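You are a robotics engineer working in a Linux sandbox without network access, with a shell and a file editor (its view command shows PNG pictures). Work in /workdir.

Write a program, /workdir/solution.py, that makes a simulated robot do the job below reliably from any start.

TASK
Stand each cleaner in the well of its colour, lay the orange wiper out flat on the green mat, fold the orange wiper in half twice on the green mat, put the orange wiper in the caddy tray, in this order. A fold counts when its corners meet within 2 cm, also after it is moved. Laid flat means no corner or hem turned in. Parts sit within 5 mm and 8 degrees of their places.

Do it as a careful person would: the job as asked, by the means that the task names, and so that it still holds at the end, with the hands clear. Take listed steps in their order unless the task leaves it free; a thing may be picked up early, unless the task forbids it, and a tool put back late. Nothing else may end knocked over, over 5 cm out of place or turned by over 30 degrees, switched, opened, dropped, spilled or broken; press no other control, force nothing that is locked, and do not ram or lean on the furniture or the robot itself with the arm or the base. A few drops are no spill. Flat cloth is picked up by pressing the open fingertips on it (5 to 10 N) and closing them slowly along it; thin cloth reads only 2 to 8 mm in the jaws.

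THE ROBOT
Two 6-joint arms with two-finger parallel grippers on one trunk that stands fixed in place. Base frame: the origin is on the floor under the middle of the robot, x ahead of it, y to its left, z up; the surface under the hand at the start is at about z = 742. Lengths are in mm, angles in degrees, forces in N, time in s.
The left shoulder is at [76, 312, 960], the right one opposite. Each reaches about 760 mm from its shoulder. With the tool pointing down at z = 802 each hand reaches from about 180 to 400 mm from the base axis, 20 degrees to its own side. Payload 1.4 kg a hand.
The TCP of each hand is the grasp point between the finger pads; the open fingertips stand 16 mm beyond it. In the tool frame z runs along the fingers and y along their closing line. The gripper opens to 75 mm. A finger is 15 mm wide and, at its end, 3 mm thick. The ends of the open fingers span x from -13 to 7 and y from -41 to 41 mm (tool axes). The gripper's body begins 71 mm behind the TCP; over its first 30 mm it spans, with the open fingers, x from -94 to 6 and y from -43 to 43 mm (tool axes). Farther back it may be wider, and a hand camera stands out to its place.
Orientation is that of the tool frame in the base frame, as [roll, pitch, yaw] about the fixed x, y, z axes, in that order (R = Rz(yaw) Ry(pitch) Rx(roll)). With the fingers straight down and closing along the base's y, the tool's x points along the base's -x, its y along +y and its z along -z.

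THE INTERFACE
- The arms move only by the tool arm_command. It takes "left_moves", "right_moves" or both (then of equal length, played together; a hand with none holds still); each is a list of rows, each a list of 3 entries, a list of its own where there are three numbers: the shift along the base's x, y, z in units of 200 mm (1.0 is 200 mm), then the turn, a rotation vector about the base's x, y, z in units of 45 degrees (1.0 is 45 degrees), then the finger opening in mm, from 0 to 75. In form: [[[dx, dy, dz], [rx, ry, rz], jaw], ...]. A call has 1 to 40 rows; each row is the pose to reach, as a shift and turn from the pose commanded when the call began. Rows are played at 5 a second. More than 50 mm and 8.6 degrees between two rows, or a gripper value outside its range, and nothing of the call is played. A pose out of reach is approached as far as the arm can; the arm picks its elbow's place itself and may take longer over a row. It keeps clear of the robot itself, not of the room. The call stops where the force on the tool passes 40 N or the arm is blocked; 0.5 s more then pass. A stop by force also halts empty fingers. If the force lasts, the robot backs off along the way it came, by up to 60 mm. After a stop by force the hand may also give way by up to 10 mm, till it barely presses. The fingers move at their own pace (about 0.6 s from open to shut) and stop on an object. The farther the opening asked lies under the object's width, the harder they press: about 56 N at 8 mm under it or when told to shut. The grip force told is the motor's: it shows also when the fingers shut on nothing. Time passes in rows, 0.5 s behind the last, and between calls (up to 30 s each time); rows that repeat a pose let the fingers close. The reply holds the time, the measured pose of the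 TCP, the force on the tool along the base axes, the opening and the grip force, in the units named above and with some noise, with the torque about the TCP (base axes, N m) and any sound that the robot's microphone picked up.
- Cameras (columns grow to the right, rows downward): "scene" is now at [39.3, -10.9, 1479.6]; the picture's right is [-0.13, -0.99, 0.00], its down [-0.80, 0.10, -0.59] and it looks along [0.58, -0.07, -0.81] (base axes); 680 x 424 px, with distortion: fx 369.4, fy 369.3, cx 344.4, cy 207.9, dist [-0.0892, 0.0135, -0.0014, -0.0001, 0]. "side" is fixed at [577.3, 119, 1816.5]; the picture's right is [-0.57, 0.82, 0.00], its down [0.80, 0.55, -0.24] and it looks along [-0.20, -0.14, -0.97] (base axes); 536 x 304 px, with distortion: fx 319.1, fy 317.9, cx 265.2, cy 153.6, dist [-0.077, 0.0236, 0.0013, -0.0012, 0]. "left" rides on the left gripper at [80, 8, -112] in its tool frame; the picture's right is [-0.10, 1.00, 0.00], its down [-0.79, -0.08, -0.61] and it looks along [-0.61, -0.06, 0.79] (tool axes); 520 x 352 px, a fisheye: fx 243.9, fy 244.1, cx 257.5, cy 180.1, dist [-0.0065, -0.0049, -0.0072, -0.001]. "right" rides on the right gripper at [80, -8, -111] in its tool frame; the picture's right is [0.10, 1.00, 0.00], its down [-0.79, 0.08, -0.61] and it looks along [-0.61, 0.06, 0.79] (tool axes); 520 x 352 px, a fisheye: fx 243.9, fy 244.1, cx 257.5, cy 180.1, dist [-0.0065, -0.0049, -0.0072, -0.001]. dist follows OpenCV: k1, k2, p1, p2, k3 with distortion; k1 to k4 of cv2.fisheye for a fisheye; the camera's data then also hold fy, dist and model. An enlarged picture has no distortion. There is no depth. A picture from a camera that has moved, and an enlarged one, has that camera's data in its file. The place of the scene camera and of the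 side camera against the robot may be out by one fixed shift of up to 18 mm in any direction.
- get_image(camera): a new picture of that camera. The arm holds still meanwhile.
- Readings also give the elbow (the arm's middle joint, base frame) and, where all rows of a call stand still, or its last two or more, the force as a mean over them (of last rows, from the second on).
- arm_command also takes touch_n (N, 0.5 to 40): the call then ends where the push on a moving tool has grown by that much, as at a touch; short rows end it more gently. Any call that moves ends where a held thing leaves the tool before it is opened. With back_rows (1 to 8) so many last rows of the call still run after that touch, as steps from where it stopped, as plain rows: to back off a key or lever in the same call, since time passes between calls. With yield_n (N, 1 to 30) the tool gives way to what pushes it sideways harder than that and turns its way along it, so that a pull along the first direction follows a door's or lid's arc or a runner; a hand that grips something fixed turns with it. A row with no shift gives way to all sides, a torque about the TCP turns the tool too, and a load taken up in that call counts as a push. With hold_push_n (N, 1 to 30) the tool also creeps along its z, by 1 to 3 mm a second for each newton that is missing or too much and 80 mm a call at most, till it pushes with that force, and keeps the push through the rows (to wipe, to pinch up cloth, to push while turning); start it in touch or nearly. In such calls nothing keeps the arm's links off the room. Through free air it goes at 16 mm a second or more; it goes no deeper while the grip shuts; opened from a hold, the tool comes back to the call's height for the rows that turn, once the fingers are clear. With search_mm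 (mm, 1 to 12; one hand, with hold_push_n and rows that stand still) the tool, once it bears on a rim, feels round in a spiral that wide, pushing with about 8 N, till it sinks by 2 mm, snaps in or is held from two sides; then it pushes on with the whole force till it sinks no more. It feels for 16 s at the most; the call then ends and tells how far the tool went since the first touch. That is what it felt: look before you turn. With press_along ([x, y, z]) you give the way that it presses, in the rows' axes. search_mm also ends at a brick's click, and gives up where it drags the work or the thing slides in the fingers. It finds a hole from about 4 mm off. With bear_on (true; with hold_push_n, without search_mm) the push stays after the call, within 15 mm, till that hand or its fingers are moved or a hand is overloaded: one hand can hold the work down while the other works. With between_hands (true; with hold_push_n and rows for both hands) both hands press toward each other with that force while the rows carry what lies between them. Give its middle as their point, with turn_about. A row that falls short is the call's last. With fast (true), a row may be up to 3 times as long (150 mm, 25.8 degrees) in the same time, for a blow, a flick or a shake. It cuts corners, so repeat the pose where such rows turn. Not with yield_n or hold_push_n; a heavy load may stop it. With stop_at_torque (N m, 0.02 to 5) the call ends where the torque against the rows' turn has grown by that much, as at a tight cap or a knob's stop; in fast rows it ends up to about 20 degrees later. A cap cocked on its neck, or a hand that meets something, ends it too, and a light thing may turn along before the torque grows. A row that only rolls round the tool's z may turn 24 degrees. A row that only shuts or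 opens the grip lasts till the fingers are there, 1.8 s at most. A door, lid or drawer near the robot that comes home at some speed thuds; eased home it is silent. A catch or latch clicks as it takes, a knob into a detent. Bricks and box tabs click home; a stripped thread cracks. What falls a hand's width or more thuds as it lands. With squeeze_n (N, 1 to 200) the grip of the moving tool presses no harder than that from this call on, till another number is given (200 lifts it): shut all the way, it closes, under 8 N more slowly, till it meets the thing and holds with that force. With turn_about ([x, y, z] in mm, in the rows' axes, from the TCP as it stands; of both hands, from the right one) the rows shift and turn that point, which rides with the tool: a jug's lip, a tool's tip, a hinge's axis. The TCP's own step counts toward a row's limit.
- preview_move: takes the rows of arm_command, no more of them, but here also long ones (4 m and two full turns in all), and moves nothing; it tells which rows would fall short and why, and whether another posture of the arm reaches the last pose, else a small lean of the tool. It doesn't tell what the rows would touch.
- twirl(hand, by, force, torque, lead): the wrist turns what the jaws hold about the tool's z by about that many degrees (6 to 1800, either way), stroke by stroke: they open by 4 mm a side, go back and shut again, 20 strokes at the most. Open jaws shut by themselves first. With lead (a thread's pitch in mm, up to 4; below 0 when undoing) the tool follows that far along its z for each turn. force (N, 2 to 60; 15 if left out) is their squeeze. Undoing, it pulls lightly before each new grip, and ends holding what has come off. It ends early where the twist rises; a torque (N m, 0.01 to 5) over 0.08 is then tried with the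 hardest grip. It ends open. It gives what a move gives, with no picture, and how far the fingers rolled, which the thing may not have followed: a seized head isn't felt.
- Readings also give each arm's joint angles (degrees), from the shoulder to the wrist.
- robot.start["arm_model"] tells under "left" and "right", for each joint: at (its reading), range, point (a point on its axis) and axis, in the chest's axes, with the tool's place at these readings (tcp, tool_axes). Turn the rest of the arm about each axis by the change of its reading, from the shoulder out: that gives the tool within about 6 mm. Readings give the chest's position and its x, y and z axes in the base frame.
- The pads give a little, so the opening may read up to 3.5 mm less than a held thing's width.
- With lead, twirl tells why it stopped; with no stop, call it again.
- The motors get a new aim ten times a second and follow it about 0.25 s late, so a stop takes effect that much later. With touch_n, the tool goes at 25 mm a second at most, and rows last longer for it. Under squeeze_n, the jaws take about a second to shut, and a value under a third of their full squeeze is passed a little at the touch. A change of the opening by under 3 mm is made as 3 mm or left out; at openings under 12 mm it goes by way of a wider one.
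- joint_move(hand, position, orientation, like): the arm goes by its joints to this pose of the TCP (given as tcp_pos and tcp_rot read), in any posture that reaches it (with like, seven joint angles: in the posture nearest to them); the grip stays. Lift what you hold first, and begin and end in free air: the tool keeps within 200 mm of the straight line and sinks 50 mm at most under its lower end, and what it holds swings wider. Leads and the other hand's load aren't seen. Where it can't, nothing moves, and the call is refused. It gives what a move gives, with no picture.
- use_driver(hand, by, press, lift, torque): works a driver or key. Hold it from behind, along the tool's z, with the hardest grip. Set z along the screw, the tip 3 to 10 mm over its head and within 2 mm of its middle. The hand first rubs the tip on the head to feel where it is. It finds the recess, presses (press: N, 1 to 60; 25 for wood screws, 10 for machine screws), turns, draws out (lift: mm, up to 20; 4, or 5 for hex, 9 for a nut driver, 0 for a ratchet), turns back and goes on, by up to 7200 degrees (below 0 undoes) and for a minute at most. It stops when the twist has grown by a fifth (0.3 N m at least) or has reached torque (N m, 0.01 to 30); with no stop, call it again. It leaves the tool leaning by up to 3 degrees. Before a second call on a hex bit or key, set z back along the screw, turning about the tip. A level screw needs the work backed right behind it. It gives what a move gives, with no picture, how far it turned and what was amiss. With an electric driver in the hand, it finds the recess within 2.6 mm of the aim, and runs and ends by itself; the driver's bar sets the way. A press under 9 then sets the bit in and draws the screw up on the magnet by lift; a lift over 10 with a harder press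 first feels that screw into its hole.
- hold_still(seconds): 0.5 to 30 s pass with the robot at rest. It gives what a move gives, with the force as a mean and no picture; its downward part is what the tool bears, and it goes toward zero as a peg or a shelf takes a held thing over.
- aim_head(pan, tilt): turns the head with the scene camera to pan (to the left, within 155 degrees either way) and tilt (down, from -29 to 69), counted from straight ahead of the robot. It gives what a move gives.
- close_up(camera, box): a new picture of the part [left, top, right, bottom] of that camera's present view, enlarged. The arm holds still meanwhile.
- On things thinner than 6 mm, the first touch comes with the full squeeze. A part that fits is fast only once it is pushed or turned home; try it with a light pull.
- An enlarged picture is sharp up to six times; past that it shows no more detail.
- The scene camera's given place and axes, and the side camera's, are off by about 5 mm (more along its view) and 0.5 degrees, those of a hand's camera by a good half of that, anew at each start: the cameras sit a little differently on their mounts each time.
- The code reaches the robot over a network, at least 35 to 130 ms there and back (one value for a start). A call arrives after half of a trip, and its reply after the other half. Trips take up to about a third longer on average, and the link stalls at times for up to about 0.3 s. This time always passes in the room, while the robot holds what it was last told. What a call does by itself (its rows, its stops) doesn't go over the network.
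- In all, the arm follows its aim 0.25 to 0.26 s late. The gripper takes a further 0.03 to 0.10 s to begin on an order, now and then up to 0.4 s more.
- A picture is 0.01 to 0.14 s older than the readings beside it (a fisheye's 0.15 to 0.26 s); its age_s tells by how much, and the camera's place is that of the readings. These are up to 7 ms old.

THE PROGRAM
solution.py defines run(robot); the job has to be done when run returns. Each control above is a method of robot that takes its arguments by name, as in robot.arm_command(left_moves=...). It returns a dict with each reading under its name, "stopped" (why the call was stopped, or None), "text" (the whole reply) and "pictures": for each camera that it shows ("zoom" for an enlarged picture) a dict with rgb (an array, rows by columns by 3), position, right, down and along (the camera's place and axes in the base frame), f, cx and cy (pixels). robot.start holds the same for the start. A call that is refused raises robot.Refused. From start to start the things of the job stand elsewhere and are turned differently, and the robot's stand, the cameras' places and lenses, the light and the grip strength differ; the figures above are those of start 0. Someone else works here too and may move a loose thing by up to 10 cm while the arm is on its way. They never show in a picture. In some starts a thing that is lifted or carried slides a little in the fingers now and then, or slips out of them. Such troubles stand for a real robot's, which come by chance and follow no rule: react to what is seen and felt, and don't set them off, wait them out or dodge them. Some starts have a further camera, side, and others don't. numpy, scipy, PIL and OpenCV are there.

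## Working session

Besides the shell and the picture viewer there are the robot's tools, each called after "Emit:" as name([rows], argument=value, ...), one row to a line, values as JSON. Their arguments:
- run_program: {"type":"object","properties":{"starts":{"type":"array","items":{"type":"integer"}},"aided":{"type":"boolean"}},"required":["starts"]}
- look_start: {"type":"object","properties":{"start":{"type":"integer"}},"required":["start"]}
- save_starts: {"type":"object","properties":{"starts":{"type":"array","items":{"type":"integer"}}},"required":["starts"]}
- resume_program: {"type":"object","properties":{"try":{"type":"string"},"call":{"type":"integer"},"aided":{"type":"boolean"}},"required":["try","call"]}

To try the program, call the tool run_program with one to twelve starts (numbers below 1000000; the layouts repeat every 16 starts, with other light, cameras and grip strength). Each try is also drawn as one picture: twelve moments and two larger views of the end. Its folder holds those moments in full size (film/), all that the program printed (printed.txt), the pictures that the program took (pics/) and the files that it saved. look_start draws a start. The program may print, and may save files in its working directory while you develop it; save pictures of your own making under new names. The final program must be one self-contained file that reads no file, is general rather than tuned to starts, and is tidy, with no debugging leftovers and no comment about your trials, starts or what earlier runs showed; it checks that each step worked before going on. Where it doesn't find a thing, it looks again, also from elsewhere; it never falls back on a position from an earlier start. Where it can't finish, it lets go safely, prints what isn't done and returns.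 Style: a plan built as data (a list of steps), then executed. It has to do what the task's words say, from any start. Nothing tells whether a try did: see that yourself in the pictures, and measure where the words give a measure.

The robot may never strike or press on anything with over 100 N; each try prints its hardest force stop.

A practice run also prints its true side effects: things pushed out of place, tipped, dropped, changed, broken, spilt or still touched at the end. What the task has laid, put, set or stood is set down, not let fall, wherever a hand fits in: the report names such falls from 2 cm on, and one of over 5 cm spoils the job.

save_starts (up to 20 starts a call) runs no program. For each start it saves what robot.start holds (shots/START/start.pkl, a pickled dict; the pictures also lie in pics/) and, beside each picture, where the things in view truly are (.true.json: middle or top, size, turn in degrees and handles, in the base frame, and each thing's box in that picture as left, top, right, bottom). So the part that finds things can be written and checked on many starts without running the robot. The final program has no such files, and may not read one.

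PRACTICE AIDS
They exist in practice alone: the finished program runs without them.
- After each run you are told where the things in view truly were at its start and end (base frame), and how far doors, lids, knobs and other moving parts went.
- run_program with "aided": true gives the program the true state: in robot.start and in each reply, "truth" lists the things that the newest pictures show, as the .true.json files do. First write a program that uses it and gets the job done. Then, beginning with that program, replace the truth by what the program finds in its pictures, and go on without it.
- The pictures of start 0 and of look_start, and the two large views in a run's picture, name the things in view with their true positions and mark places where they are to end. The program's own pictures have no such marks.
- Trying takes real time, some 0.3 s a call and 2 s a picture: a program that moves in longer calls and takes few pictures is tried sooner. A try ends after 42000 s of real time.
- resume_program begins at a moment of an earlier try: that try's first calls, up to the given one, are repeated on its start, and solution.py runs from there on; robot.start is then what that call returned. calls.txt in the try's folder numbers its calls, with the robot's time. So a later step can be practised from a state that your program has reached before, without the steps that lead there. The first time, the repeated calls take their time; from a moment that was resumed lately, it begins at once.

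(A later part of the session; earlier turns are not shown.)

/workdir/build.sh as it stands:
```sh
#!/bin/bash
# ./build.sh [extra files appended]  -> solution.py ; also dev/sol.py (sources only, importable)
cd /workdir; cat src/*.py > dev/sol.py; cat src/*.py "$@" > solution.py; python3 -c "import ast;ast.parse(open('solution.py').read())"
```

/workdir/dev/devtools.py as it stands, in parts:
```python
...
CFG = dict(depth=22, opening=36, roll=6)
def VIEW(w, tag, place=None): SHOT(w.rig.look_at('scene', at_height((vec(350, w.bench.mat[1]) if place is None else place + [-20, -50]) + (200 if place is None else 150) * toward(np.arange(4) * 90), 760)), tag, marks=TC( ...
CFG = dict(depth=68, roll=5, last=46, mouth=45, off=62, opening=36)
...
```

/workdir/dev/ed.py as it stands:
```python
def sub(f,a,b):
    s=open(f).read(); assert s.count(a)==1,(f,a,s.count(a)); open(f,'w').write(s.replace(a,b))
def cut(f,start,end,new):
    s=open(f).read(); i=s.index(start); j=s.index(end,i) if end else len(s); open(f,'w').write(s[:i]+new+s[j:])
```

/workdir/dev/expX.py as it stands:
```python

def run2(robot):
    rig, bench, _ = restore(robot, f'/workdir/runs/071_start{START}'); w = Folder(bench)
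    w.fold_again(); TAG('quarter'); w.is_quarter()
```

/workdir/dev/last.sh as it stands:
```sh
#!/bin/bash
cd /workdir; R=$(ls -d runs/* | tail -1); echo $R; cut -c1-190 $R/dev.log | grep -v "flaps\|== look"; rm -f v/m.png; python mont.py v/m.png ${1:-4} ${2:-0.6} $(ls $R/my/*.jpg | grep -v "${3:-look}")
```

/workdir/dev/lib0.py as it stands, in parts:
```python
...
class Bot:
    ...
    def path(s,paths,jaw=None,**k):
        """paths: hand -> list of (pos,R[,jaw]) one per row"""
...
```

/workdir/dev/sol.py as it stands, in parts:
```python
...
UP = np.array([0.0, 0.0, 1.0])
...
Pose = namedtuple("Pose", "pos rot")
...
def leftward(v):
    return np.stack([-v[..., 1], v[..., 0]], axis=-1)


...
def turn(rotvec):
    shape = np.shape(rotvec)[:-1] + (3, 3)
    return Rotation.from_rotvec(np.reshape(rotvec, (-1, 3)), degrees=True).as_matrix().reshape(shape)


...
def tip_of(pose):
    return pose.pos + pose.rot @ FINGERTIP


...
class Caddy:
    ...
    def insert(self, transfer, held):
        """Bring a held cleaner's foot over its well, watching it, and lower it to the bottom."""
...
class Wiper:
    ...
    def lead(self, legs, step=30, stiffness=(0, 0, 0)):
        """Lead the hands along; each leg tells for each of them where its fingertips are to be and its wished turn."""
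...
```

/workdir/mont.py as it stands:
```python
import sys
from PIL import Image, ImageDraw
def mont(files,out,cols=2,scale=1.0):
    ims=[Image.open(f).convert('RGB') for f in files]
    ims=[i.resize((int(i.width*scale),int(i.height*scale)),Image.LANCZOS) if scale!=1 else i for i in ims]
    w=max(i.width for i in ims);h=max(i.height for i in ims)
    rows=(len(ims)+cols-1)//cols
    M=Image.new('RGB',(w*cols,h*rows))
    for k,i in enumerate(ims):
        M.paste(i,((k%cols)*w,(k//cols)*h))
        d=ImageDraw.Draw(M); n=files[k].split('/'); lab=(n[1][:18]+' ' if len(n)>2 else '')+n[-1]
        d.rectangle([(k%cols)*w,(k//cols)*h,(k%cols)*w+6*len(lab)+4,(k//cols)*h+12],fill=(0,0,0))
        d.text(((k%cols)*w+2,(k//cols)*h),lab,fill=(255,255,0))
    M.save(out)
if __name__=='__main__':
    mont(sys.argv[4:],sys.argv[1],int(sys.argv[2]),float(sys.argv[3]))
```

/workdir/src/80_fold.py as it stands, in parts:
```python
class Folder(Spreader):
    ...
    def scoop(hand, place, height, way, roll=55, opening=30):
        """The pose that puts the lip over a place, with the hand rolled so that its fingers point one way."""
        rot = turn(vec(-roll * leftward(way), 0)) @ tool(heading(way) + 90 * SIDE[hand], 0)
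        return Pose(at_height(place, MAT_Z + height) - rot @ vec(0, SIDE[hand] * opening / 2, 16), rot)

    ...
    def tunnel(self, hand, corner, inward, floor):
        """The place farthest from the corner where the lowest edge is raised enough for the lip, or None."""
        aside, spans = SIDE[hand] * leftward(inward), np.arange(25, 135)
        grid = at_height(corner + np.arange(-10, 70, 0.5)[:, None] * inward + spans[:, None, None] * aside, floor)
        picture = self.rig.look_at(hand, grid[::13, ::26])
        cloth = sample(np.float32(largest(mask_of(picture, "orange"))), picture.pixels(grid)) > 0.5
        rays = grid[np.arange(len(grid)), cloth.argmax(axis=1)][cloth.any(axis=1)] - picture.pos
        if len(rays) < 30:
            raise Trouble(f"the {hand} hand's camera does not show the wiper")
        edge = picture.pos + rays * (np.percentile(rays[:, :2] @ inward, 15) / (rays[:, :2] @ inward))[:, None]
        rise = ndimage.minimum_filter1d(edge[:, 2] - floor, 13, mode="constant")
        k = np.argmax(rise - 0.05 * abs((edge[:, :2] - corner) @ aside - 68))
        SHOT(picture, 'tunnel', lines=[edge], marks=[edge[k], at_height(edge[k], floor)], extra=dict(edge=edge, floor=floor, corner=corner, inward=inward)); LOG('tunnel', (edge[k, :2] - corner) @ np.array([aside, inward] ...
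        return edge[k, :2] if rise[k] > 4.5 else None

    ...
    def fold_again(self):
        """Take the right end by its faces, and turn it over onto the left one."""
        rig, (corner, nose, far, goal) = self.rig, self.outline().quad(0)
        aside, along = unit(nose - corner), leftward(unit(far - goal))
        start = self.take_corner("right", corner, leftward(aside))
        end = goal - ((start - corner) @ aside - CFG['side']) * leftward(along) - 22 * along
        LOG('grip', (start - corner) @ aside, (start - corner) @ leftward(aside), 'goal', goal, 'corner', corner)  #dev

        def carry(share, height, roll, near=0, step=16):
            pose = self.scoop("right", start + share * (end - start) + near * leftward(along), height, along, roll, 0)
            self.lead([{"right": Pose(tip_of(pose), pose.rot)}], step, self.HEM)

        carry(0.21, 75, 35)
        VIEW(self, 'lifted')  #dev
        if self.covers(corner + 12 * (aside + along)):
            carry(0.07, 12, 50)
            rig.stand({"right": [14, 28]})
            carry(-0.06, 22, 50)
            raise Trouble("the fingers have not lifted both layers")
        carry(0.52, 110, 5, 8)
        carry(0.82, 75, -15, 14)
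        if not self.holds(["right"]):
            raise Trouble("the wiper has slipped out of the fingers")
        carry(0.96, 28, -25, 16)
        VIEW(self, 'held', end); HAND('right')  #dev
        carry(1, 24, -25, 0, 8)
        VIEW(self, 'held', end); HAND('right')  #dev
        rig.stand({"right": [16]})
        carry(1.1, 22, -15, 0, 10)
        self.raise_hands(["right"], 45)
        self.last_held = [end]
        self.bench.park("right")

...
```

Emit:
resume_program(try="071_start89", call=163, aided=true)

```text
start 89: the program ran to its end; ended at 387 s after 45 calls; force stops 0; side effects: none; picture: runs/078_start89/film.png
truly, at the start (base frame, mm): contact cleaner can middle [624.0, 85.0, 802.0], turned 12.0 degrees; alcohol bottle middle [555.0, 56.0, 790.0], turned 8.0 degrees; swab tube middle [574.0, 169.0, 785.0], turned -34.0 degrees; grease pen middle [667.0, 160.0, 795.0], turned -120.0 degrees; orange wiper middle [423.0, -177.0, 762.0], its own corners [[484.0, -103.0, 751.0], [480.0, -197.0, 743.0], [365.0, -209.0, 743.0], [421.0, -99.0, 752.0]], 22% lying open; green mat top [410.0, -195.0, 742.0], turned 90.0 degrees; caddy tray top [344.0, 130.0, 744.0], turned 90.0 degrees; blue lead middle [344.0, 433.0, 743.0]; brown lead middle [344.0, 535.0, 743.0]; black lead middle [344.0, 331.0, 743.0]; blue plug middle [472.0, 457.0, 746.0], turned -90.0 degrees; blue plug middle [472.0, 409.0, 746.0], turned -90.0 degrees; brown plug middle [472.0, 511.0, 746.0], turned -90.0 degrees; black plug middle [472.0, 355.0, 746.0], turned -90.0 degrees; brown plug middle [472.0, 559.0, 746.0], turned -90.0 degrees; black plug middle [472.0, 307.0, 746.0], turned -90.0 degrees
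truly, at the end (base frame, mm): contact cleaner can middle [624.0, 85.0, 802.0], turned 12.0 degrees; alcohol bottle middle [555.0, 56.0, 790.0], turned 8.0 degrees; swab tube middle [574.0, 169.0, 785.0], turned -34.0 degrees; grease pen middle [667.0, 160.0, 795.0], turned -120.0 degrees; orange wiper middle [327.0, -110.0, 749.0], its own corners [[264.0, -38.0, 745.0], [258.0, -37.0, 745.0], [256.0, -54.0, 761.0], [264.0, -38.0, 743.0]], 26% lying open; green mat top [410.0, -195.0, 742.0], turned 90.0 degrees; caddy tray top [344.0, 130.0, 744.0], turned 90.0 degrees; brown lead middle [344.0, 535.0, 743.0]; blue lead middle [344.0, 433.0, 743.0]; black lead middle [344.0, 331.0, 743.0]; brown plug middle [472.0, 511.0, 746.0], turned -90.0 degrees; blue plug middle [472.0, 457.0, 746.0], turned -90.0 degrees; brown plug middle [472.0, 559.0, 746.0], turned -90.0 degrees; blue plug middle [472.0, 409.0, 746.0], turned -90.0 degrees; black plug middle [472.0, 355.0, 746.0], turned -90.0 degrees; blue work t-shirt middle [424.0, -716.0, 786.0], its own corners (two of the hem, then the upper outer ends) [[522.0, -759.0, 742.0], [490.0, -740.0, 741.0], [520.0, -676.0, 770.0], [520.0, -691.0, 744.0]], the middle of its top edge [365.0, -695.0, 819.0], 12% lying open
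```

```bash
cd /workdir && dev/last.sh 4 0.6
```

```text
runs/078_start89
[5 t343] down C [[265, -46, 745], [277, -340, 749], [277, -344, 743], [265, -47, 743]] d [294, 7, 297, 2, 298, 293] top 755.0 open 0.51
[5 t343]  right tip [ 283.8 -328.7  748.6] az 93.0 lean 3.9 F [-1.3, -0.2, 1.2] w 30.2 0.0
[8 t345] pushed C [[264, -48, 745], [297, -341, 751], [292, -343, 743], [265, -48, 743]] d [294, 9, 296, 2, 296, 294] top 755.0 open 0.5
[8 t345]  right tip [ 305.5 -328.2  747.7] az 92.8 lean 3.9 F [-3.9, 0.2, 11.2] w 30.2 0.2
[16 t357] tunnel [50.9  4.5] 6.6 6.6 [ 0.  0.  2.  5.  9.  6.  1.  0.  0.  0.  0. -0.  0.  0.]
[16 t357] tunnel C [[264, -48, 745], [288, -341, 750], [288, -343, 744], [265, -48, 743]] d [294, 6, 295, 2, 295, 293] top 755.0 open 0.5
[23 t365] in C [[264, -48, 745], [285, -338, 755], [290, -339, 743], [265, -48, 743]] d [290, 13, 292, 2, 292, 290] top 757.0 open 0.5
[23 t365] lip [-0.9  9.7  2.4]
[25 t367] in C [[264, -48, 745], [286, -338, 759], [291, -339, 743], [265, -48, 743]] d [291, 16, 292, 2, 292, 291] top 759.0 open 0.49
[25 t367] lip [ 0.7 11.1  5.2]
[27 t368] in C [[264, -48, 745], [288, -340, 761], [297, -341, 743], [265, -48, 743]] d [293, 20, 294, 2, 294, 293] top 761.0 open 0.49
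[27 t368] lip [ 2.  13.   9.5]
[27 t368]  right tip [ 326.4 -324.8  754.8] az 3.3 lean 0.6 F [-2.7, 1.3, 1.8] w 2.2 51.2
[27 t368] grip 50.9 4.5 goal [260.1 -47.1] corner [ 273.8 -343.6]
[29 t371] lifted C [[264, -48, 745], [281, -291, 828], [289, -297, 820], [265, -48, 743]] d [257, 12, 261, 2, 261, 257] top 828.0 open 0.44
[34 t377] held C [[265, -48, 745], [250, -74, 781], [255, -85, 780], [265, -48, 743]] d [46, 12, 53, 2, 51, 48] top 784.0 open 0.27
[34 t377]  right tip [290.6 -79.1 773.7] az 3.0 lean -2.7 F [-1.1, -2.9, 0.9] w 2.2 50.3
[36 t379] held C [[265, -48, 745], [262, -56, 770], [266, -68, 771], [265, -48, 743]] d [26, 12, 34, 2, 32, 28] top 775.0 open 0.26
[36 t379]  right tip [301.5 -65.9 766.1] az 1.4 lean -0.7 F [-1.7, -3.3, 0.7] w 2.2 50.0
[41 t386] == quarter 0.253 C [[265, -48, 745], [259, -47, 745], [257, -64, 761], [265, -48, 743]] d [6, 23, 25, 2, 24, 6] top 774.0 open 0.26
[42 t386] quarter? [145.9 140.1 156.1 153.6] [4.8 2.6 2.  4.4]
```

View /workdir/v/m.png

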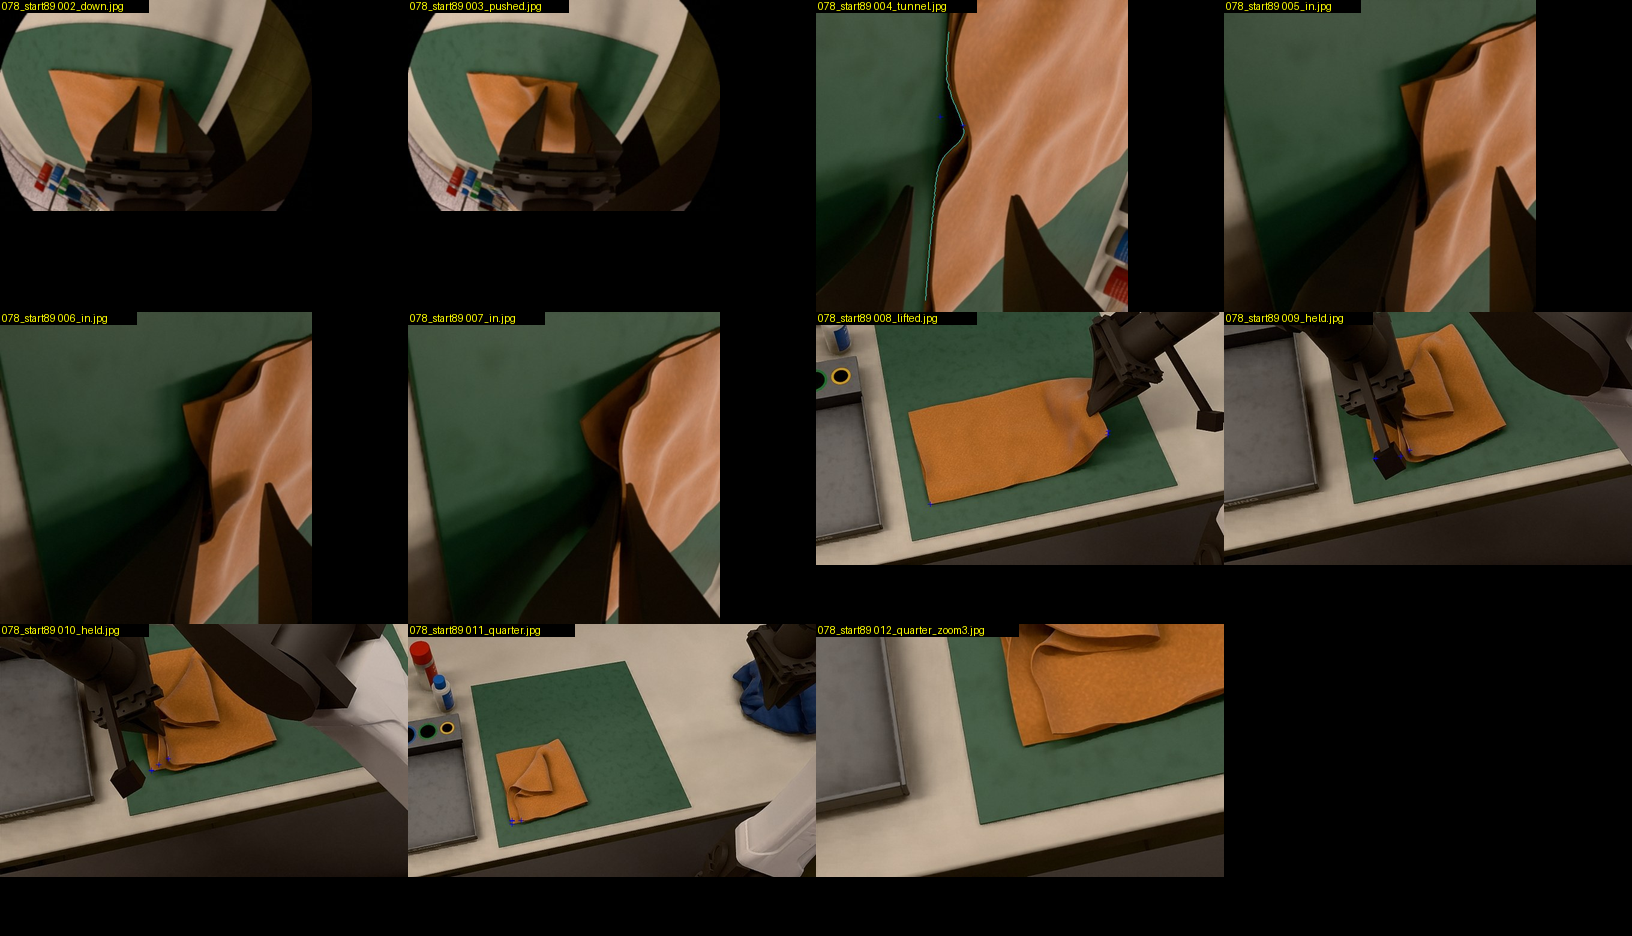

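```bash
cd /workdir; ls old
```

```text
src_049
src_051
src_053
src_056
src_057
src_058
src_059
src_062
src_066
src_071
```

```bash
cd /workdir && cat src/40_bench.py
```

```text
# ---------------------------------------------------------------- the bench

class Bench:
    """What is known about the things on the table, and safe ways among them."""

    TILTS = [at_height(tilt * toward(way), 0) for tilt in (0, 5, 10, 15, 21, 28, 35, 42, 50, 58, 66, 75, 85)
             for way in np.arange(0, 360, 20 if tilt else 360)]
    SWIVELS = np.outer((-70, -50, -35, -20, -10, 0, 10, 20, 35, 50, 70), UP)
    BENDS = (turn(TILTS)[:, None] @ turn(SWIVELS)).reshape(-1, 3, 3)
    BEND_TURNS = turn_between(np.eye(3), BENDS)
    BEND_COST = np.hypot(length(TILTS)[:, None], 1.3 * length(SWIVELS)).ravel()

    # Other people's things, from the middle of the mat: how far ahead and to the left, half the size, and the top.
    NEIGHBOURS = {"test box": (315, 890, (150, 400), 850), "contactor": (315, 960, (170, 400), 925),
                  "test chart": (350, 890, (110, 400), 1400), "shirts": (14, -800, (135, 405), 825)}

    def __init__(self, rig):
        self.rig = rig
        self.mat, self.mat_yaw, self.tray = None, 0.0, None
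        self.things, self.untrue = dict(ROBOT_BODY), list(HANDS)

    def on_mat(self, ahead, left):
        axis = toward(self.mat_yaw)
        return self.mat + np.multiply.outer(ahead, axis) + np.multiply.outer(left, leftward(axis))

    def obstacles(self, but=()):
        return [thing for name, thing in self.things.items() if name not in but]

    def cheapest(self, hand, poses, cost, body, walls=(), gap=12.0, after=None):
        """Of an array of poses, the one of least cost and risk that leaves a gap from body to everything, or None.

        The gap has to be there also on the way from the pose before."""
        order, best = np.argsort(cost)[:np.isfinite(cost).sum()], (np.inf, None)
        for part in np.split(order, np.arange(8, len(order), 48)):
            if not len(part) or cost[part[0]] >= best[0]:
                break
            some = Pose(poses.pos[part], poses.rot[part])
            way = [some] if after is None else [between(after, some, share) for share in (0.3, 0.55, 0.8, 1)]
            arm = self.rig.arms[hand]
            clear = np.min([arm.clearance(pose, body, self.obstacles()) for pose in way], axis=0)
            least = np.min([clear, clearance(some, body[body[:, 2] < -35], [TABLE])]
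                           + [arm.clearance(some, body, [wall]) for wall in walls], axis=0)
            total = np.where(least > gap, cost[part] + 1.5 * np.maximum(26 - clear, 0), np.inf)
            if total.min() < best[0]:
                best = total.min(), Pose(*(field[np.argmin(total)] for field in some))
        return best[1]

    def aloft(self, hand, tip, rot, room=9.0, walls=(), opening=20, after=None, stiffness=(0, 0, 0)):
        """A pose with the fingertips at a point, turned from rot, and from the pose before, as little as can be.

        stiffness adds to the cost of turning about each of the tool's axes."""
        poses = tip_pose(tip, self.BENDS @ rot)
        cost = (self.BEND_COST + 15 * np.maximum(room - self.rig.arms[hand].room(poses), 0)
                + abs(self.BEND_TURNS @ rot) @ stiffness)
        if after is not None:
            cost = cost + 0.7 * length(turn_between(after.rot, poses.rot))
        cost[cost > cost.min() + 120] = np.inf
        choice = functools.partial(self.cheapest, hand, poses, cost, gripper_points(opening))
        pose = choice(walls, 12, after) or choice(walls, 4, after) or choice((), 4, after) or choice((), 8)
        if pose is None:
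            raise Trouble(f"the {hand} hand has no room at {np.round(tip)}")
        return pose

    def risk(self, arm, poses, body, but):
        """How little room each of an array of poses leaves to the things on the table."""
        return np.maximum(28 - arm.clearance(poses, body, self.obstacles(but)), 0) ** 2

    def way_up(self, hand, pose, height, body, but):
        """The pose at a height to which a straight way from this pose is the safest, and its risk."""
        arm, rise = self.rig.arms[hand], height - tip_of(pose)[2]
        if rise <= 0:
            return pose, 0.0
        shifts = at_height([back * toward(arm.bearing(pose.pos) + 180 + swerve) for swerve in (0, -45, 45)
                            for back in (0, 30, 60, 100, 140, 190, 240, -40, -80)], rise)
        ways = Pose(pose.pos + shifts[:, None] * np.linspace(0.125, 1, 8)[:, None], pose.rot)
        reached = arm.room(ways).min(axis=1) > min(arm.room(pose), 5) - 1
        if not reached.any():
            return self.aloft(hand, at_height(tip_of(pose), height), pose.rot, 4), 300.0
        risk = (self.risk(arm, Pose(ways.pos[reached], pose.rot), body, but).sum(axis=1)
                + 0.3 * length(shifts[reached, :2]))
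        return shifted(pose, shifts[reached][np.argmin(risk)]), risk.min()

    def route(self, hand, goal, load=(), but=()):
        """Waypoints that lead up, across and down to the goal, clear of everything."""
        arm, now = self.rig.arms[hand], self.rig.pose(hand)
        body = np.vstack([gripper_points(60), *load])
        best = np.inf, None
        for height in range(820, 1011, 20):
            (first, up), (last, down) = (self.way_up(hand, pose, height, body, but) for pose in (now, goal))
            for draw in (0, 35, 70, 115, 170):
                across = arm.swing_to(first, last, draw)
                way = stacked(across[:-1])
                lacks = np.maximum([30 - clearance(way, body, [TABLE]), 5 * (3 - arm.room(way))], 0) ** 2
                risk = 2 * (self.risk(arm, way, body, but).sum() + lacks.sum()) + up + down + height - 820 + draw / 2
                if risk < best[0]:
                    best = risk, [first] + across + [goal]
                if best[0] <= height - 800 + draw / 2:
                    break
            if best[0] <= height - 800:
                break
        return best[1]

    def travel(self, goals, jaws=None):
        """Bring the hands to their goals, one after the other."""
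        rig = self.rig
        for hand, goal in goals.items():
            other, things = rig.pose(OTHER[hand]), self.things
            self.things = {**things, **dict(enumerate(rig.arms[OTHER[hand]].limbs(other))),
                           "other hand": Cloud(placed(other, gripper_points(rig.jaw[OTHER[hand]])))}
            route, self.things = self.route(hand, goal), things
            rig.move({hand: route}, jaws=jaws)

    def park(self, *hands):
        """Raise the hands and draw them aside, out of the scene camera's way."""
        self.travel({hand: Pose(vec(300, 490 * SIDE[hand], 960), tool(0, 0)) for hand in hands})

    def stand_back(self):
        self.park(*HANDS)

    def find_mat(self):
        """Turn the head to the mat, find its place and level the scene camera on it."""
        rig = self.rig
        self.stand_back()
        picture = Picture(rig.lenses["scene"])
        for pan in (None, 0, -35, 35):
            if pan is not None:
                rig.call("aim_head", pan=pan, tilt=58)
                picture = rig.look("scene")
            border = mat_border(picture)
            if len(border) > 100:
                break
        else:
            raise Trouble("the green mat is not to be seen")
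        rough = np.median(picture.places(border, MAT_Z), axis=0)
        rig.call("aim_head", pan=float(heading(rough + [100, 100])), tilt=58)
        picture = rig.look("scene")
        rays = picture.rays(mat_border(picture))
        centre, _, yaw = cv2.minAreaRect(np.float32(strike(picture.pos, rays, MAT_Z)))

        def misses(x):
            return mat_misfit(picture.pos + UP * x[3], rays @ turn(vec(x[4:], 0)).T, x[:2], x[2])

        x = robust_fit(misses, vec(centre, wrap(yaw, 90), 0, 0, 0), (20, 1.5), lambda x: vec(x[3] / 30, x[4:] * 3))
        if np.median(abs(misses(x))) > 1.5:
            raise Trouble("the green mat does not have the outline it should")
        self.mat, self.mat_yaw = x[:2], x[2]
        rig.scene_error = Pose(UP * x[3], turn(vec(x[4:], 0)))
        for name, (ahead, left, half, top) in self.NEIGHBOURS.items():
            self.things[name] = Block(self.on_mat(ahead, left), self.mat_yaw, half, TABLE_Z, top)

    def true_arm(self, hand):
        """Find how far a hand lies from its readings, by its camera's views of the mat and of its own fingers."""
        rig, arm, views, brightness = self.rig, self.rig.arms[hand], [], 0
        for swerve, lean, height in ((55, 25, 930), (35, -5, 990), (5, 32, 935), (-10, 0, 930),
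                                     (-35, 25, 990), (-60, 0, 950)):
            azimuth = arm.bearing(self.mat) + swerve * SIDE[hand]
            back = min((height - 640) * np.tan(np.radians(lean + 24)) - 90, 160)
            spot = self.mat - back * toward(azimuth)
            spot[0] = np.clip(spot[0], 270 + lean, 450)
            self.travel({hand: self.aloft(hand, at_height(spot, height), tool(azimuth, lean))}, {hand: 75})
            picture = Picture(rig.call("get_image", camera=hand)["pictures"][hand])
            brightness = np.maximum(brightness, picture.rgb.max(axis=-1))
            border = mat_border(picture)[::3]
            if len(border) > 40:
                views.append((rig.reading(hand), rig.mount(hand, picture), picture.rays(border) @ picture.rot))
        if len(views) < 3:
            raise Trouble(f"the {hand} hand's camera does not show the mat")
        picture.pos, picture.rot = mount = rig.mount(hand, picture)
        ends = np.array([vec(5, side * (rig.width(hand) / 2 + 2.5), 16) for side in (-1, 1)])
        seen = np.array([finger_end(brightness, near) for near in picture.pixels(ends)])
        KEEP('calib_' + hand, dict(views=views, brightness=brightness, picture=picture.__dict__, ends=ends, seen=seen, mat=self.mat, yaw=self.mat_yaw))

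        def misses(x):
            arm.errors = Arm.USUAL_ERRORS + x * Arm.ERROR_SPREAD
            cameras = [(arm.camera(read, mount), rays) for read, mount, rays in views]
            return vec(*[mat_misfit(eye.pos, rays @ eye.rot.T, self.mat, self.mat_yaw) for eye, rays in cameras])

        def prior(x):
            errors = x * Arm.ERROR_SPREAD
            picture.pos, picture.rot = mount.pos + errors[14:], turn(errors[11:14]) @ mount.rot
            return vec(x, (picture.pixels(ends) - seen).ravel() / 0.7)

        x = robust_fit(misses, np.zeros(len(Arm.ERROR_SPREAD)), (60, 15, 4), prior, weight=1 / 12)
        LOG(hand, len(views), 'errors', x, np.median(abs(misses(x))))
        if np.median(abs(misses(x))) > 4:
            raise Trouble(f"the {hand} hand's pictures do not agree with its readings")
        self.park(hand)

    def true_arms(self):
        for hand in list(self.untrue):
            self.true_arm(hand)
            self.untrue.remove(hand)
```

```bash
cd /workdir && for r in runs/07[2-7]*; do echo $r; grep -a "grip\|== quarter\|TROUBLE\|tunnel \[" $r/dev.log | cut -c1-200; done; python mont.py v/m.png 4 0.6 $(ls runs/07[2-7]*/my/*quarter*.jpg runs/07[2-7]*/my/*tunnel*.jpg)
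```

```text
runs/072_start89
[21 t367] grip 45.0 0.0 goal [259.9 -47.3] corner [ 273.8 -343.6]
[35 t384] == quarter 0.350 C [[264, -51, 745], [274, -46, 764], [239, -286, 743], [264, -52, 743]] d [22, 243, 235, 2, 236, 24] top 773.0 open 0.36
runs/073_start89
[24 t371] grip 26.0 0.0 goal [260.1 -47.1] corner [ 273.8 -343.6]
[38 t388] == quarter 0.243 C [[269, -45, 745], [268, -39, 749], [254, -54, 756], [264, -51, 743]] d [7, 21, 16, 8, 20, 14] top 779.0 open 0.25
runs/074_start89
[17 t359] tunnel [36.8  3.5] 20.6 20.6 [16. 16. 20. 21. 21. 21.  1.  1.  0.  0.  0.  0.  0.  0.]
[24 t370] grip 36.8 3.5 goal [260.1 -47.1] corner [ 273.8 -343.6]
[38 t388] == quarter 0.235 C [[267, -45, 744], [264, -34, 748], [268, -45, 765], [263, -54, 743]] d [12, 20, 24, 9, 21, 20] top 785.0 open 0.25
runs/075_start89
[16 t357] tunnel [52.2  5.5] 2.9 2.9 [-0.  0.  1.  3.  8. 14.  1.  0.  0.  0.  1.  0.  0.  0.]
[16 t357] TROUBLE the end of the wiper does not rise from the mat
runs/076_start89
[16 t357] tunnel [44.7  4. ] 1.7 1.7 [4. 2. 2. 2. 1. 0. 0. 0. 0. 0. 0. 0. 0. 0.]
[16 t357] TROUBLE the end of the wiper does not rise from the mat
runs/077_start89
[15 t356] tunnel [47.   4.5] 6.2 6.2 [0. 0. 3. 7. 9. 1. 0. 0. 0. 0. 0. 0. 0. 0.]
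[24 t366] grip 47.0 4.5 goal [260.1 -47.1] corner [ 273.8 -343.6]
[38 t383] == quarter 0.263 C [[266, -44, 745], [253, -37, 747], [259, -60, 770], [265, -47, 743]] d [14, 33, 30, 3, 30, 16] top 770.0 open 0.27
```

View /workdir/v/m.png

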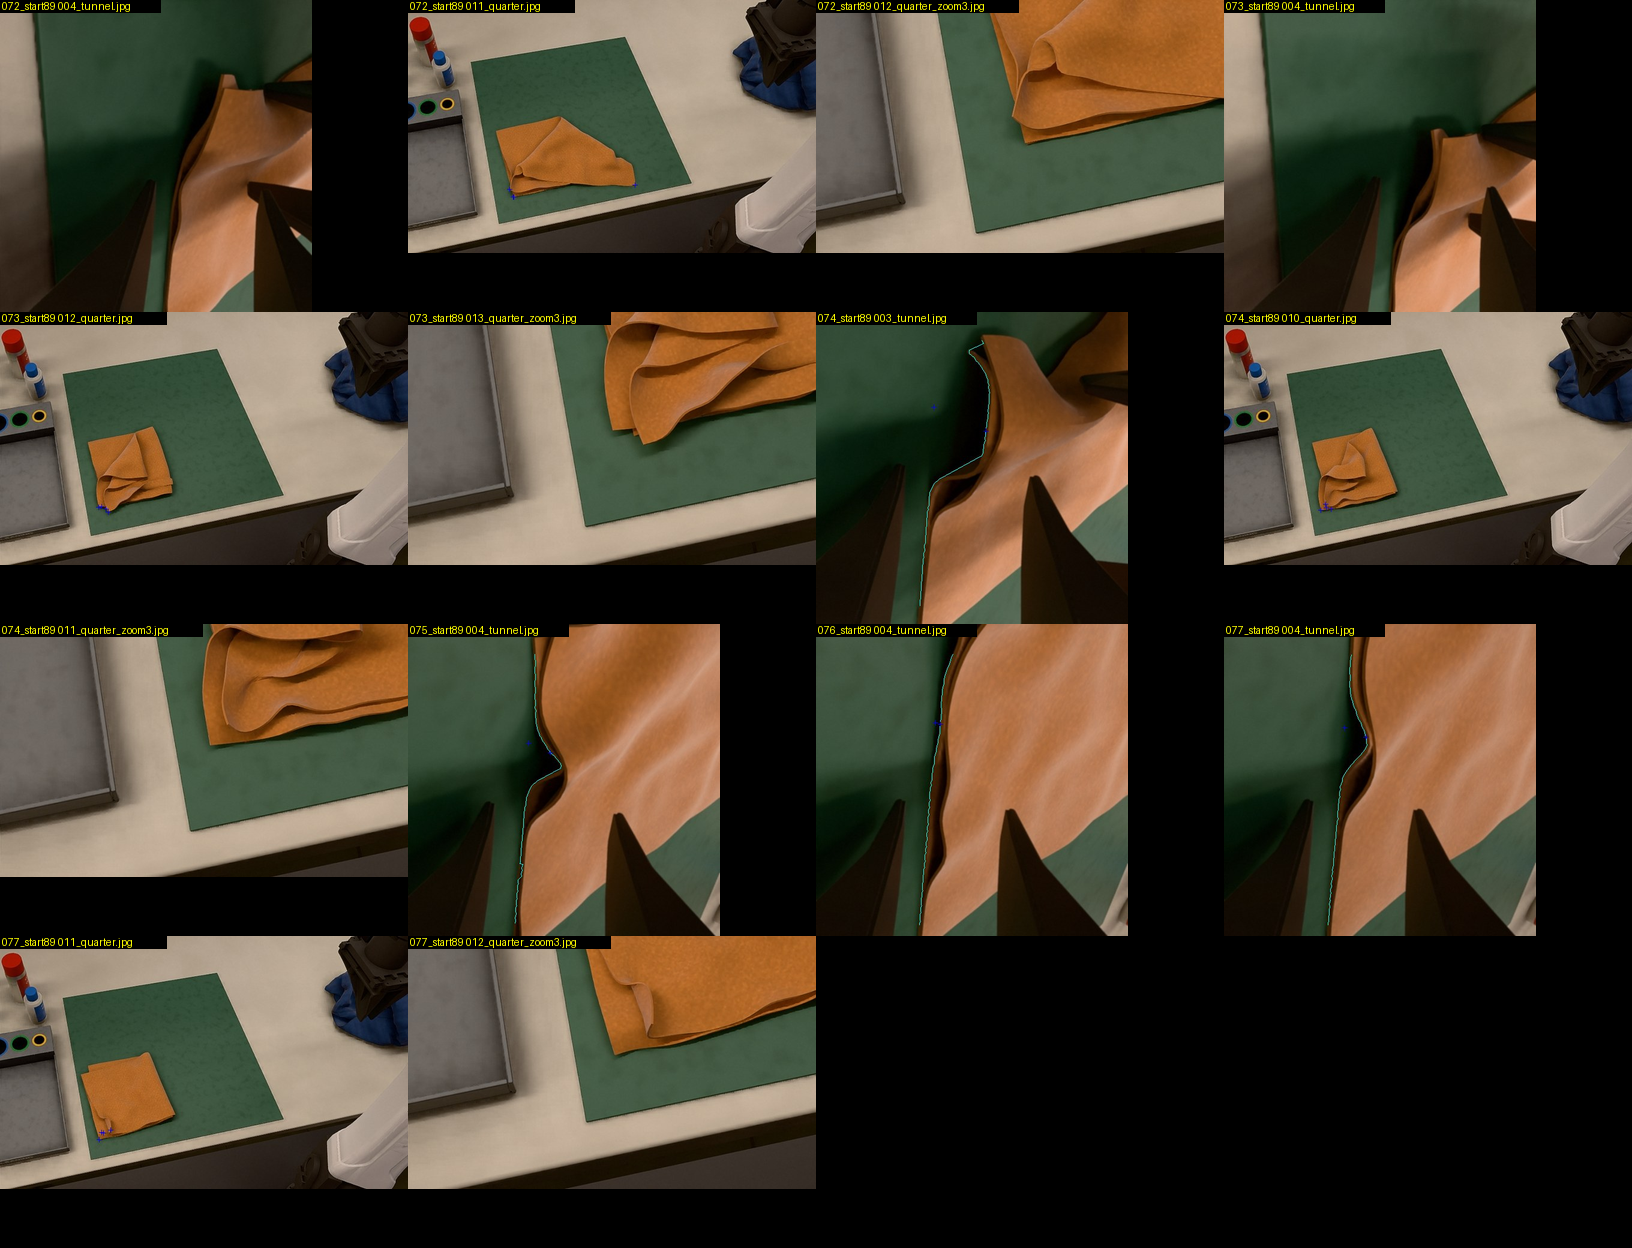

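```bash
cd /workdir && python - <<'E'
import sys; sys.path.insert(0,'dev')
from ed import *
f='src/80_fold.py'
sub(f,'''        def carry(share, height, roll, near=0, step=16):
            pose = self.scoop("right", start + share * (end - start) + near * leftward(along), height, along, roll, 0)
            self.lead([{"right": Pose(tip_of(pose), pose.rot)}], step, self.HEM)

        carry(0.21, 75, 35)
''','''        def carry(share, height, roll, near=0, twist=0, step=16):
            pose = self.scoop("right", start + share * (end - start) + near * leftward(along), height, along, roll, 0)
            self.lead([{"right": Pose(tip_of(pose), pose.rot @ turn(-twist * CFG['twist'] * UP))}], step, self.HEM)

        carry(0.21, 75, 35, 0, 0.4)
''')
sub(f,'''        carry(0.52, 110, 5, 8)
        carry(0.82, 75, -15, 14)
''','''        carry(0.52, 110, -5, 8, 1)
        VIEW(self, 'apex')  #dev
        carry(0.82, 75, -20, 14, 0.9)
        VIEW(self, 'past')  #dev
''')
sub(f,"carry(1, 24, -25, 0, 8)","carry(1, 24, -25, step=8)")
sub(f,"rise[k] > 4.5","rise[k] > 2.5")
sub(f,"- 22 * along","- CFG['back'] * along")
E
cat >> dev/devtools.py <<'E'
CFG.update(side=2, back=22, twist=55, roll=10, push=24, gap=5, opening=24, off=14, rub=4, rows=[[(6, 5, 30), (7, 10, 30), (9, 11, 24)], [(10, 11, 17), (10, 12, 11), (10, 12, 6), (10, 12, 0), (10, 12, 0)]])
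E
./build.sh dev/devtools.py dev/setup.py dev/expX.py
```

```text
(no output)
```

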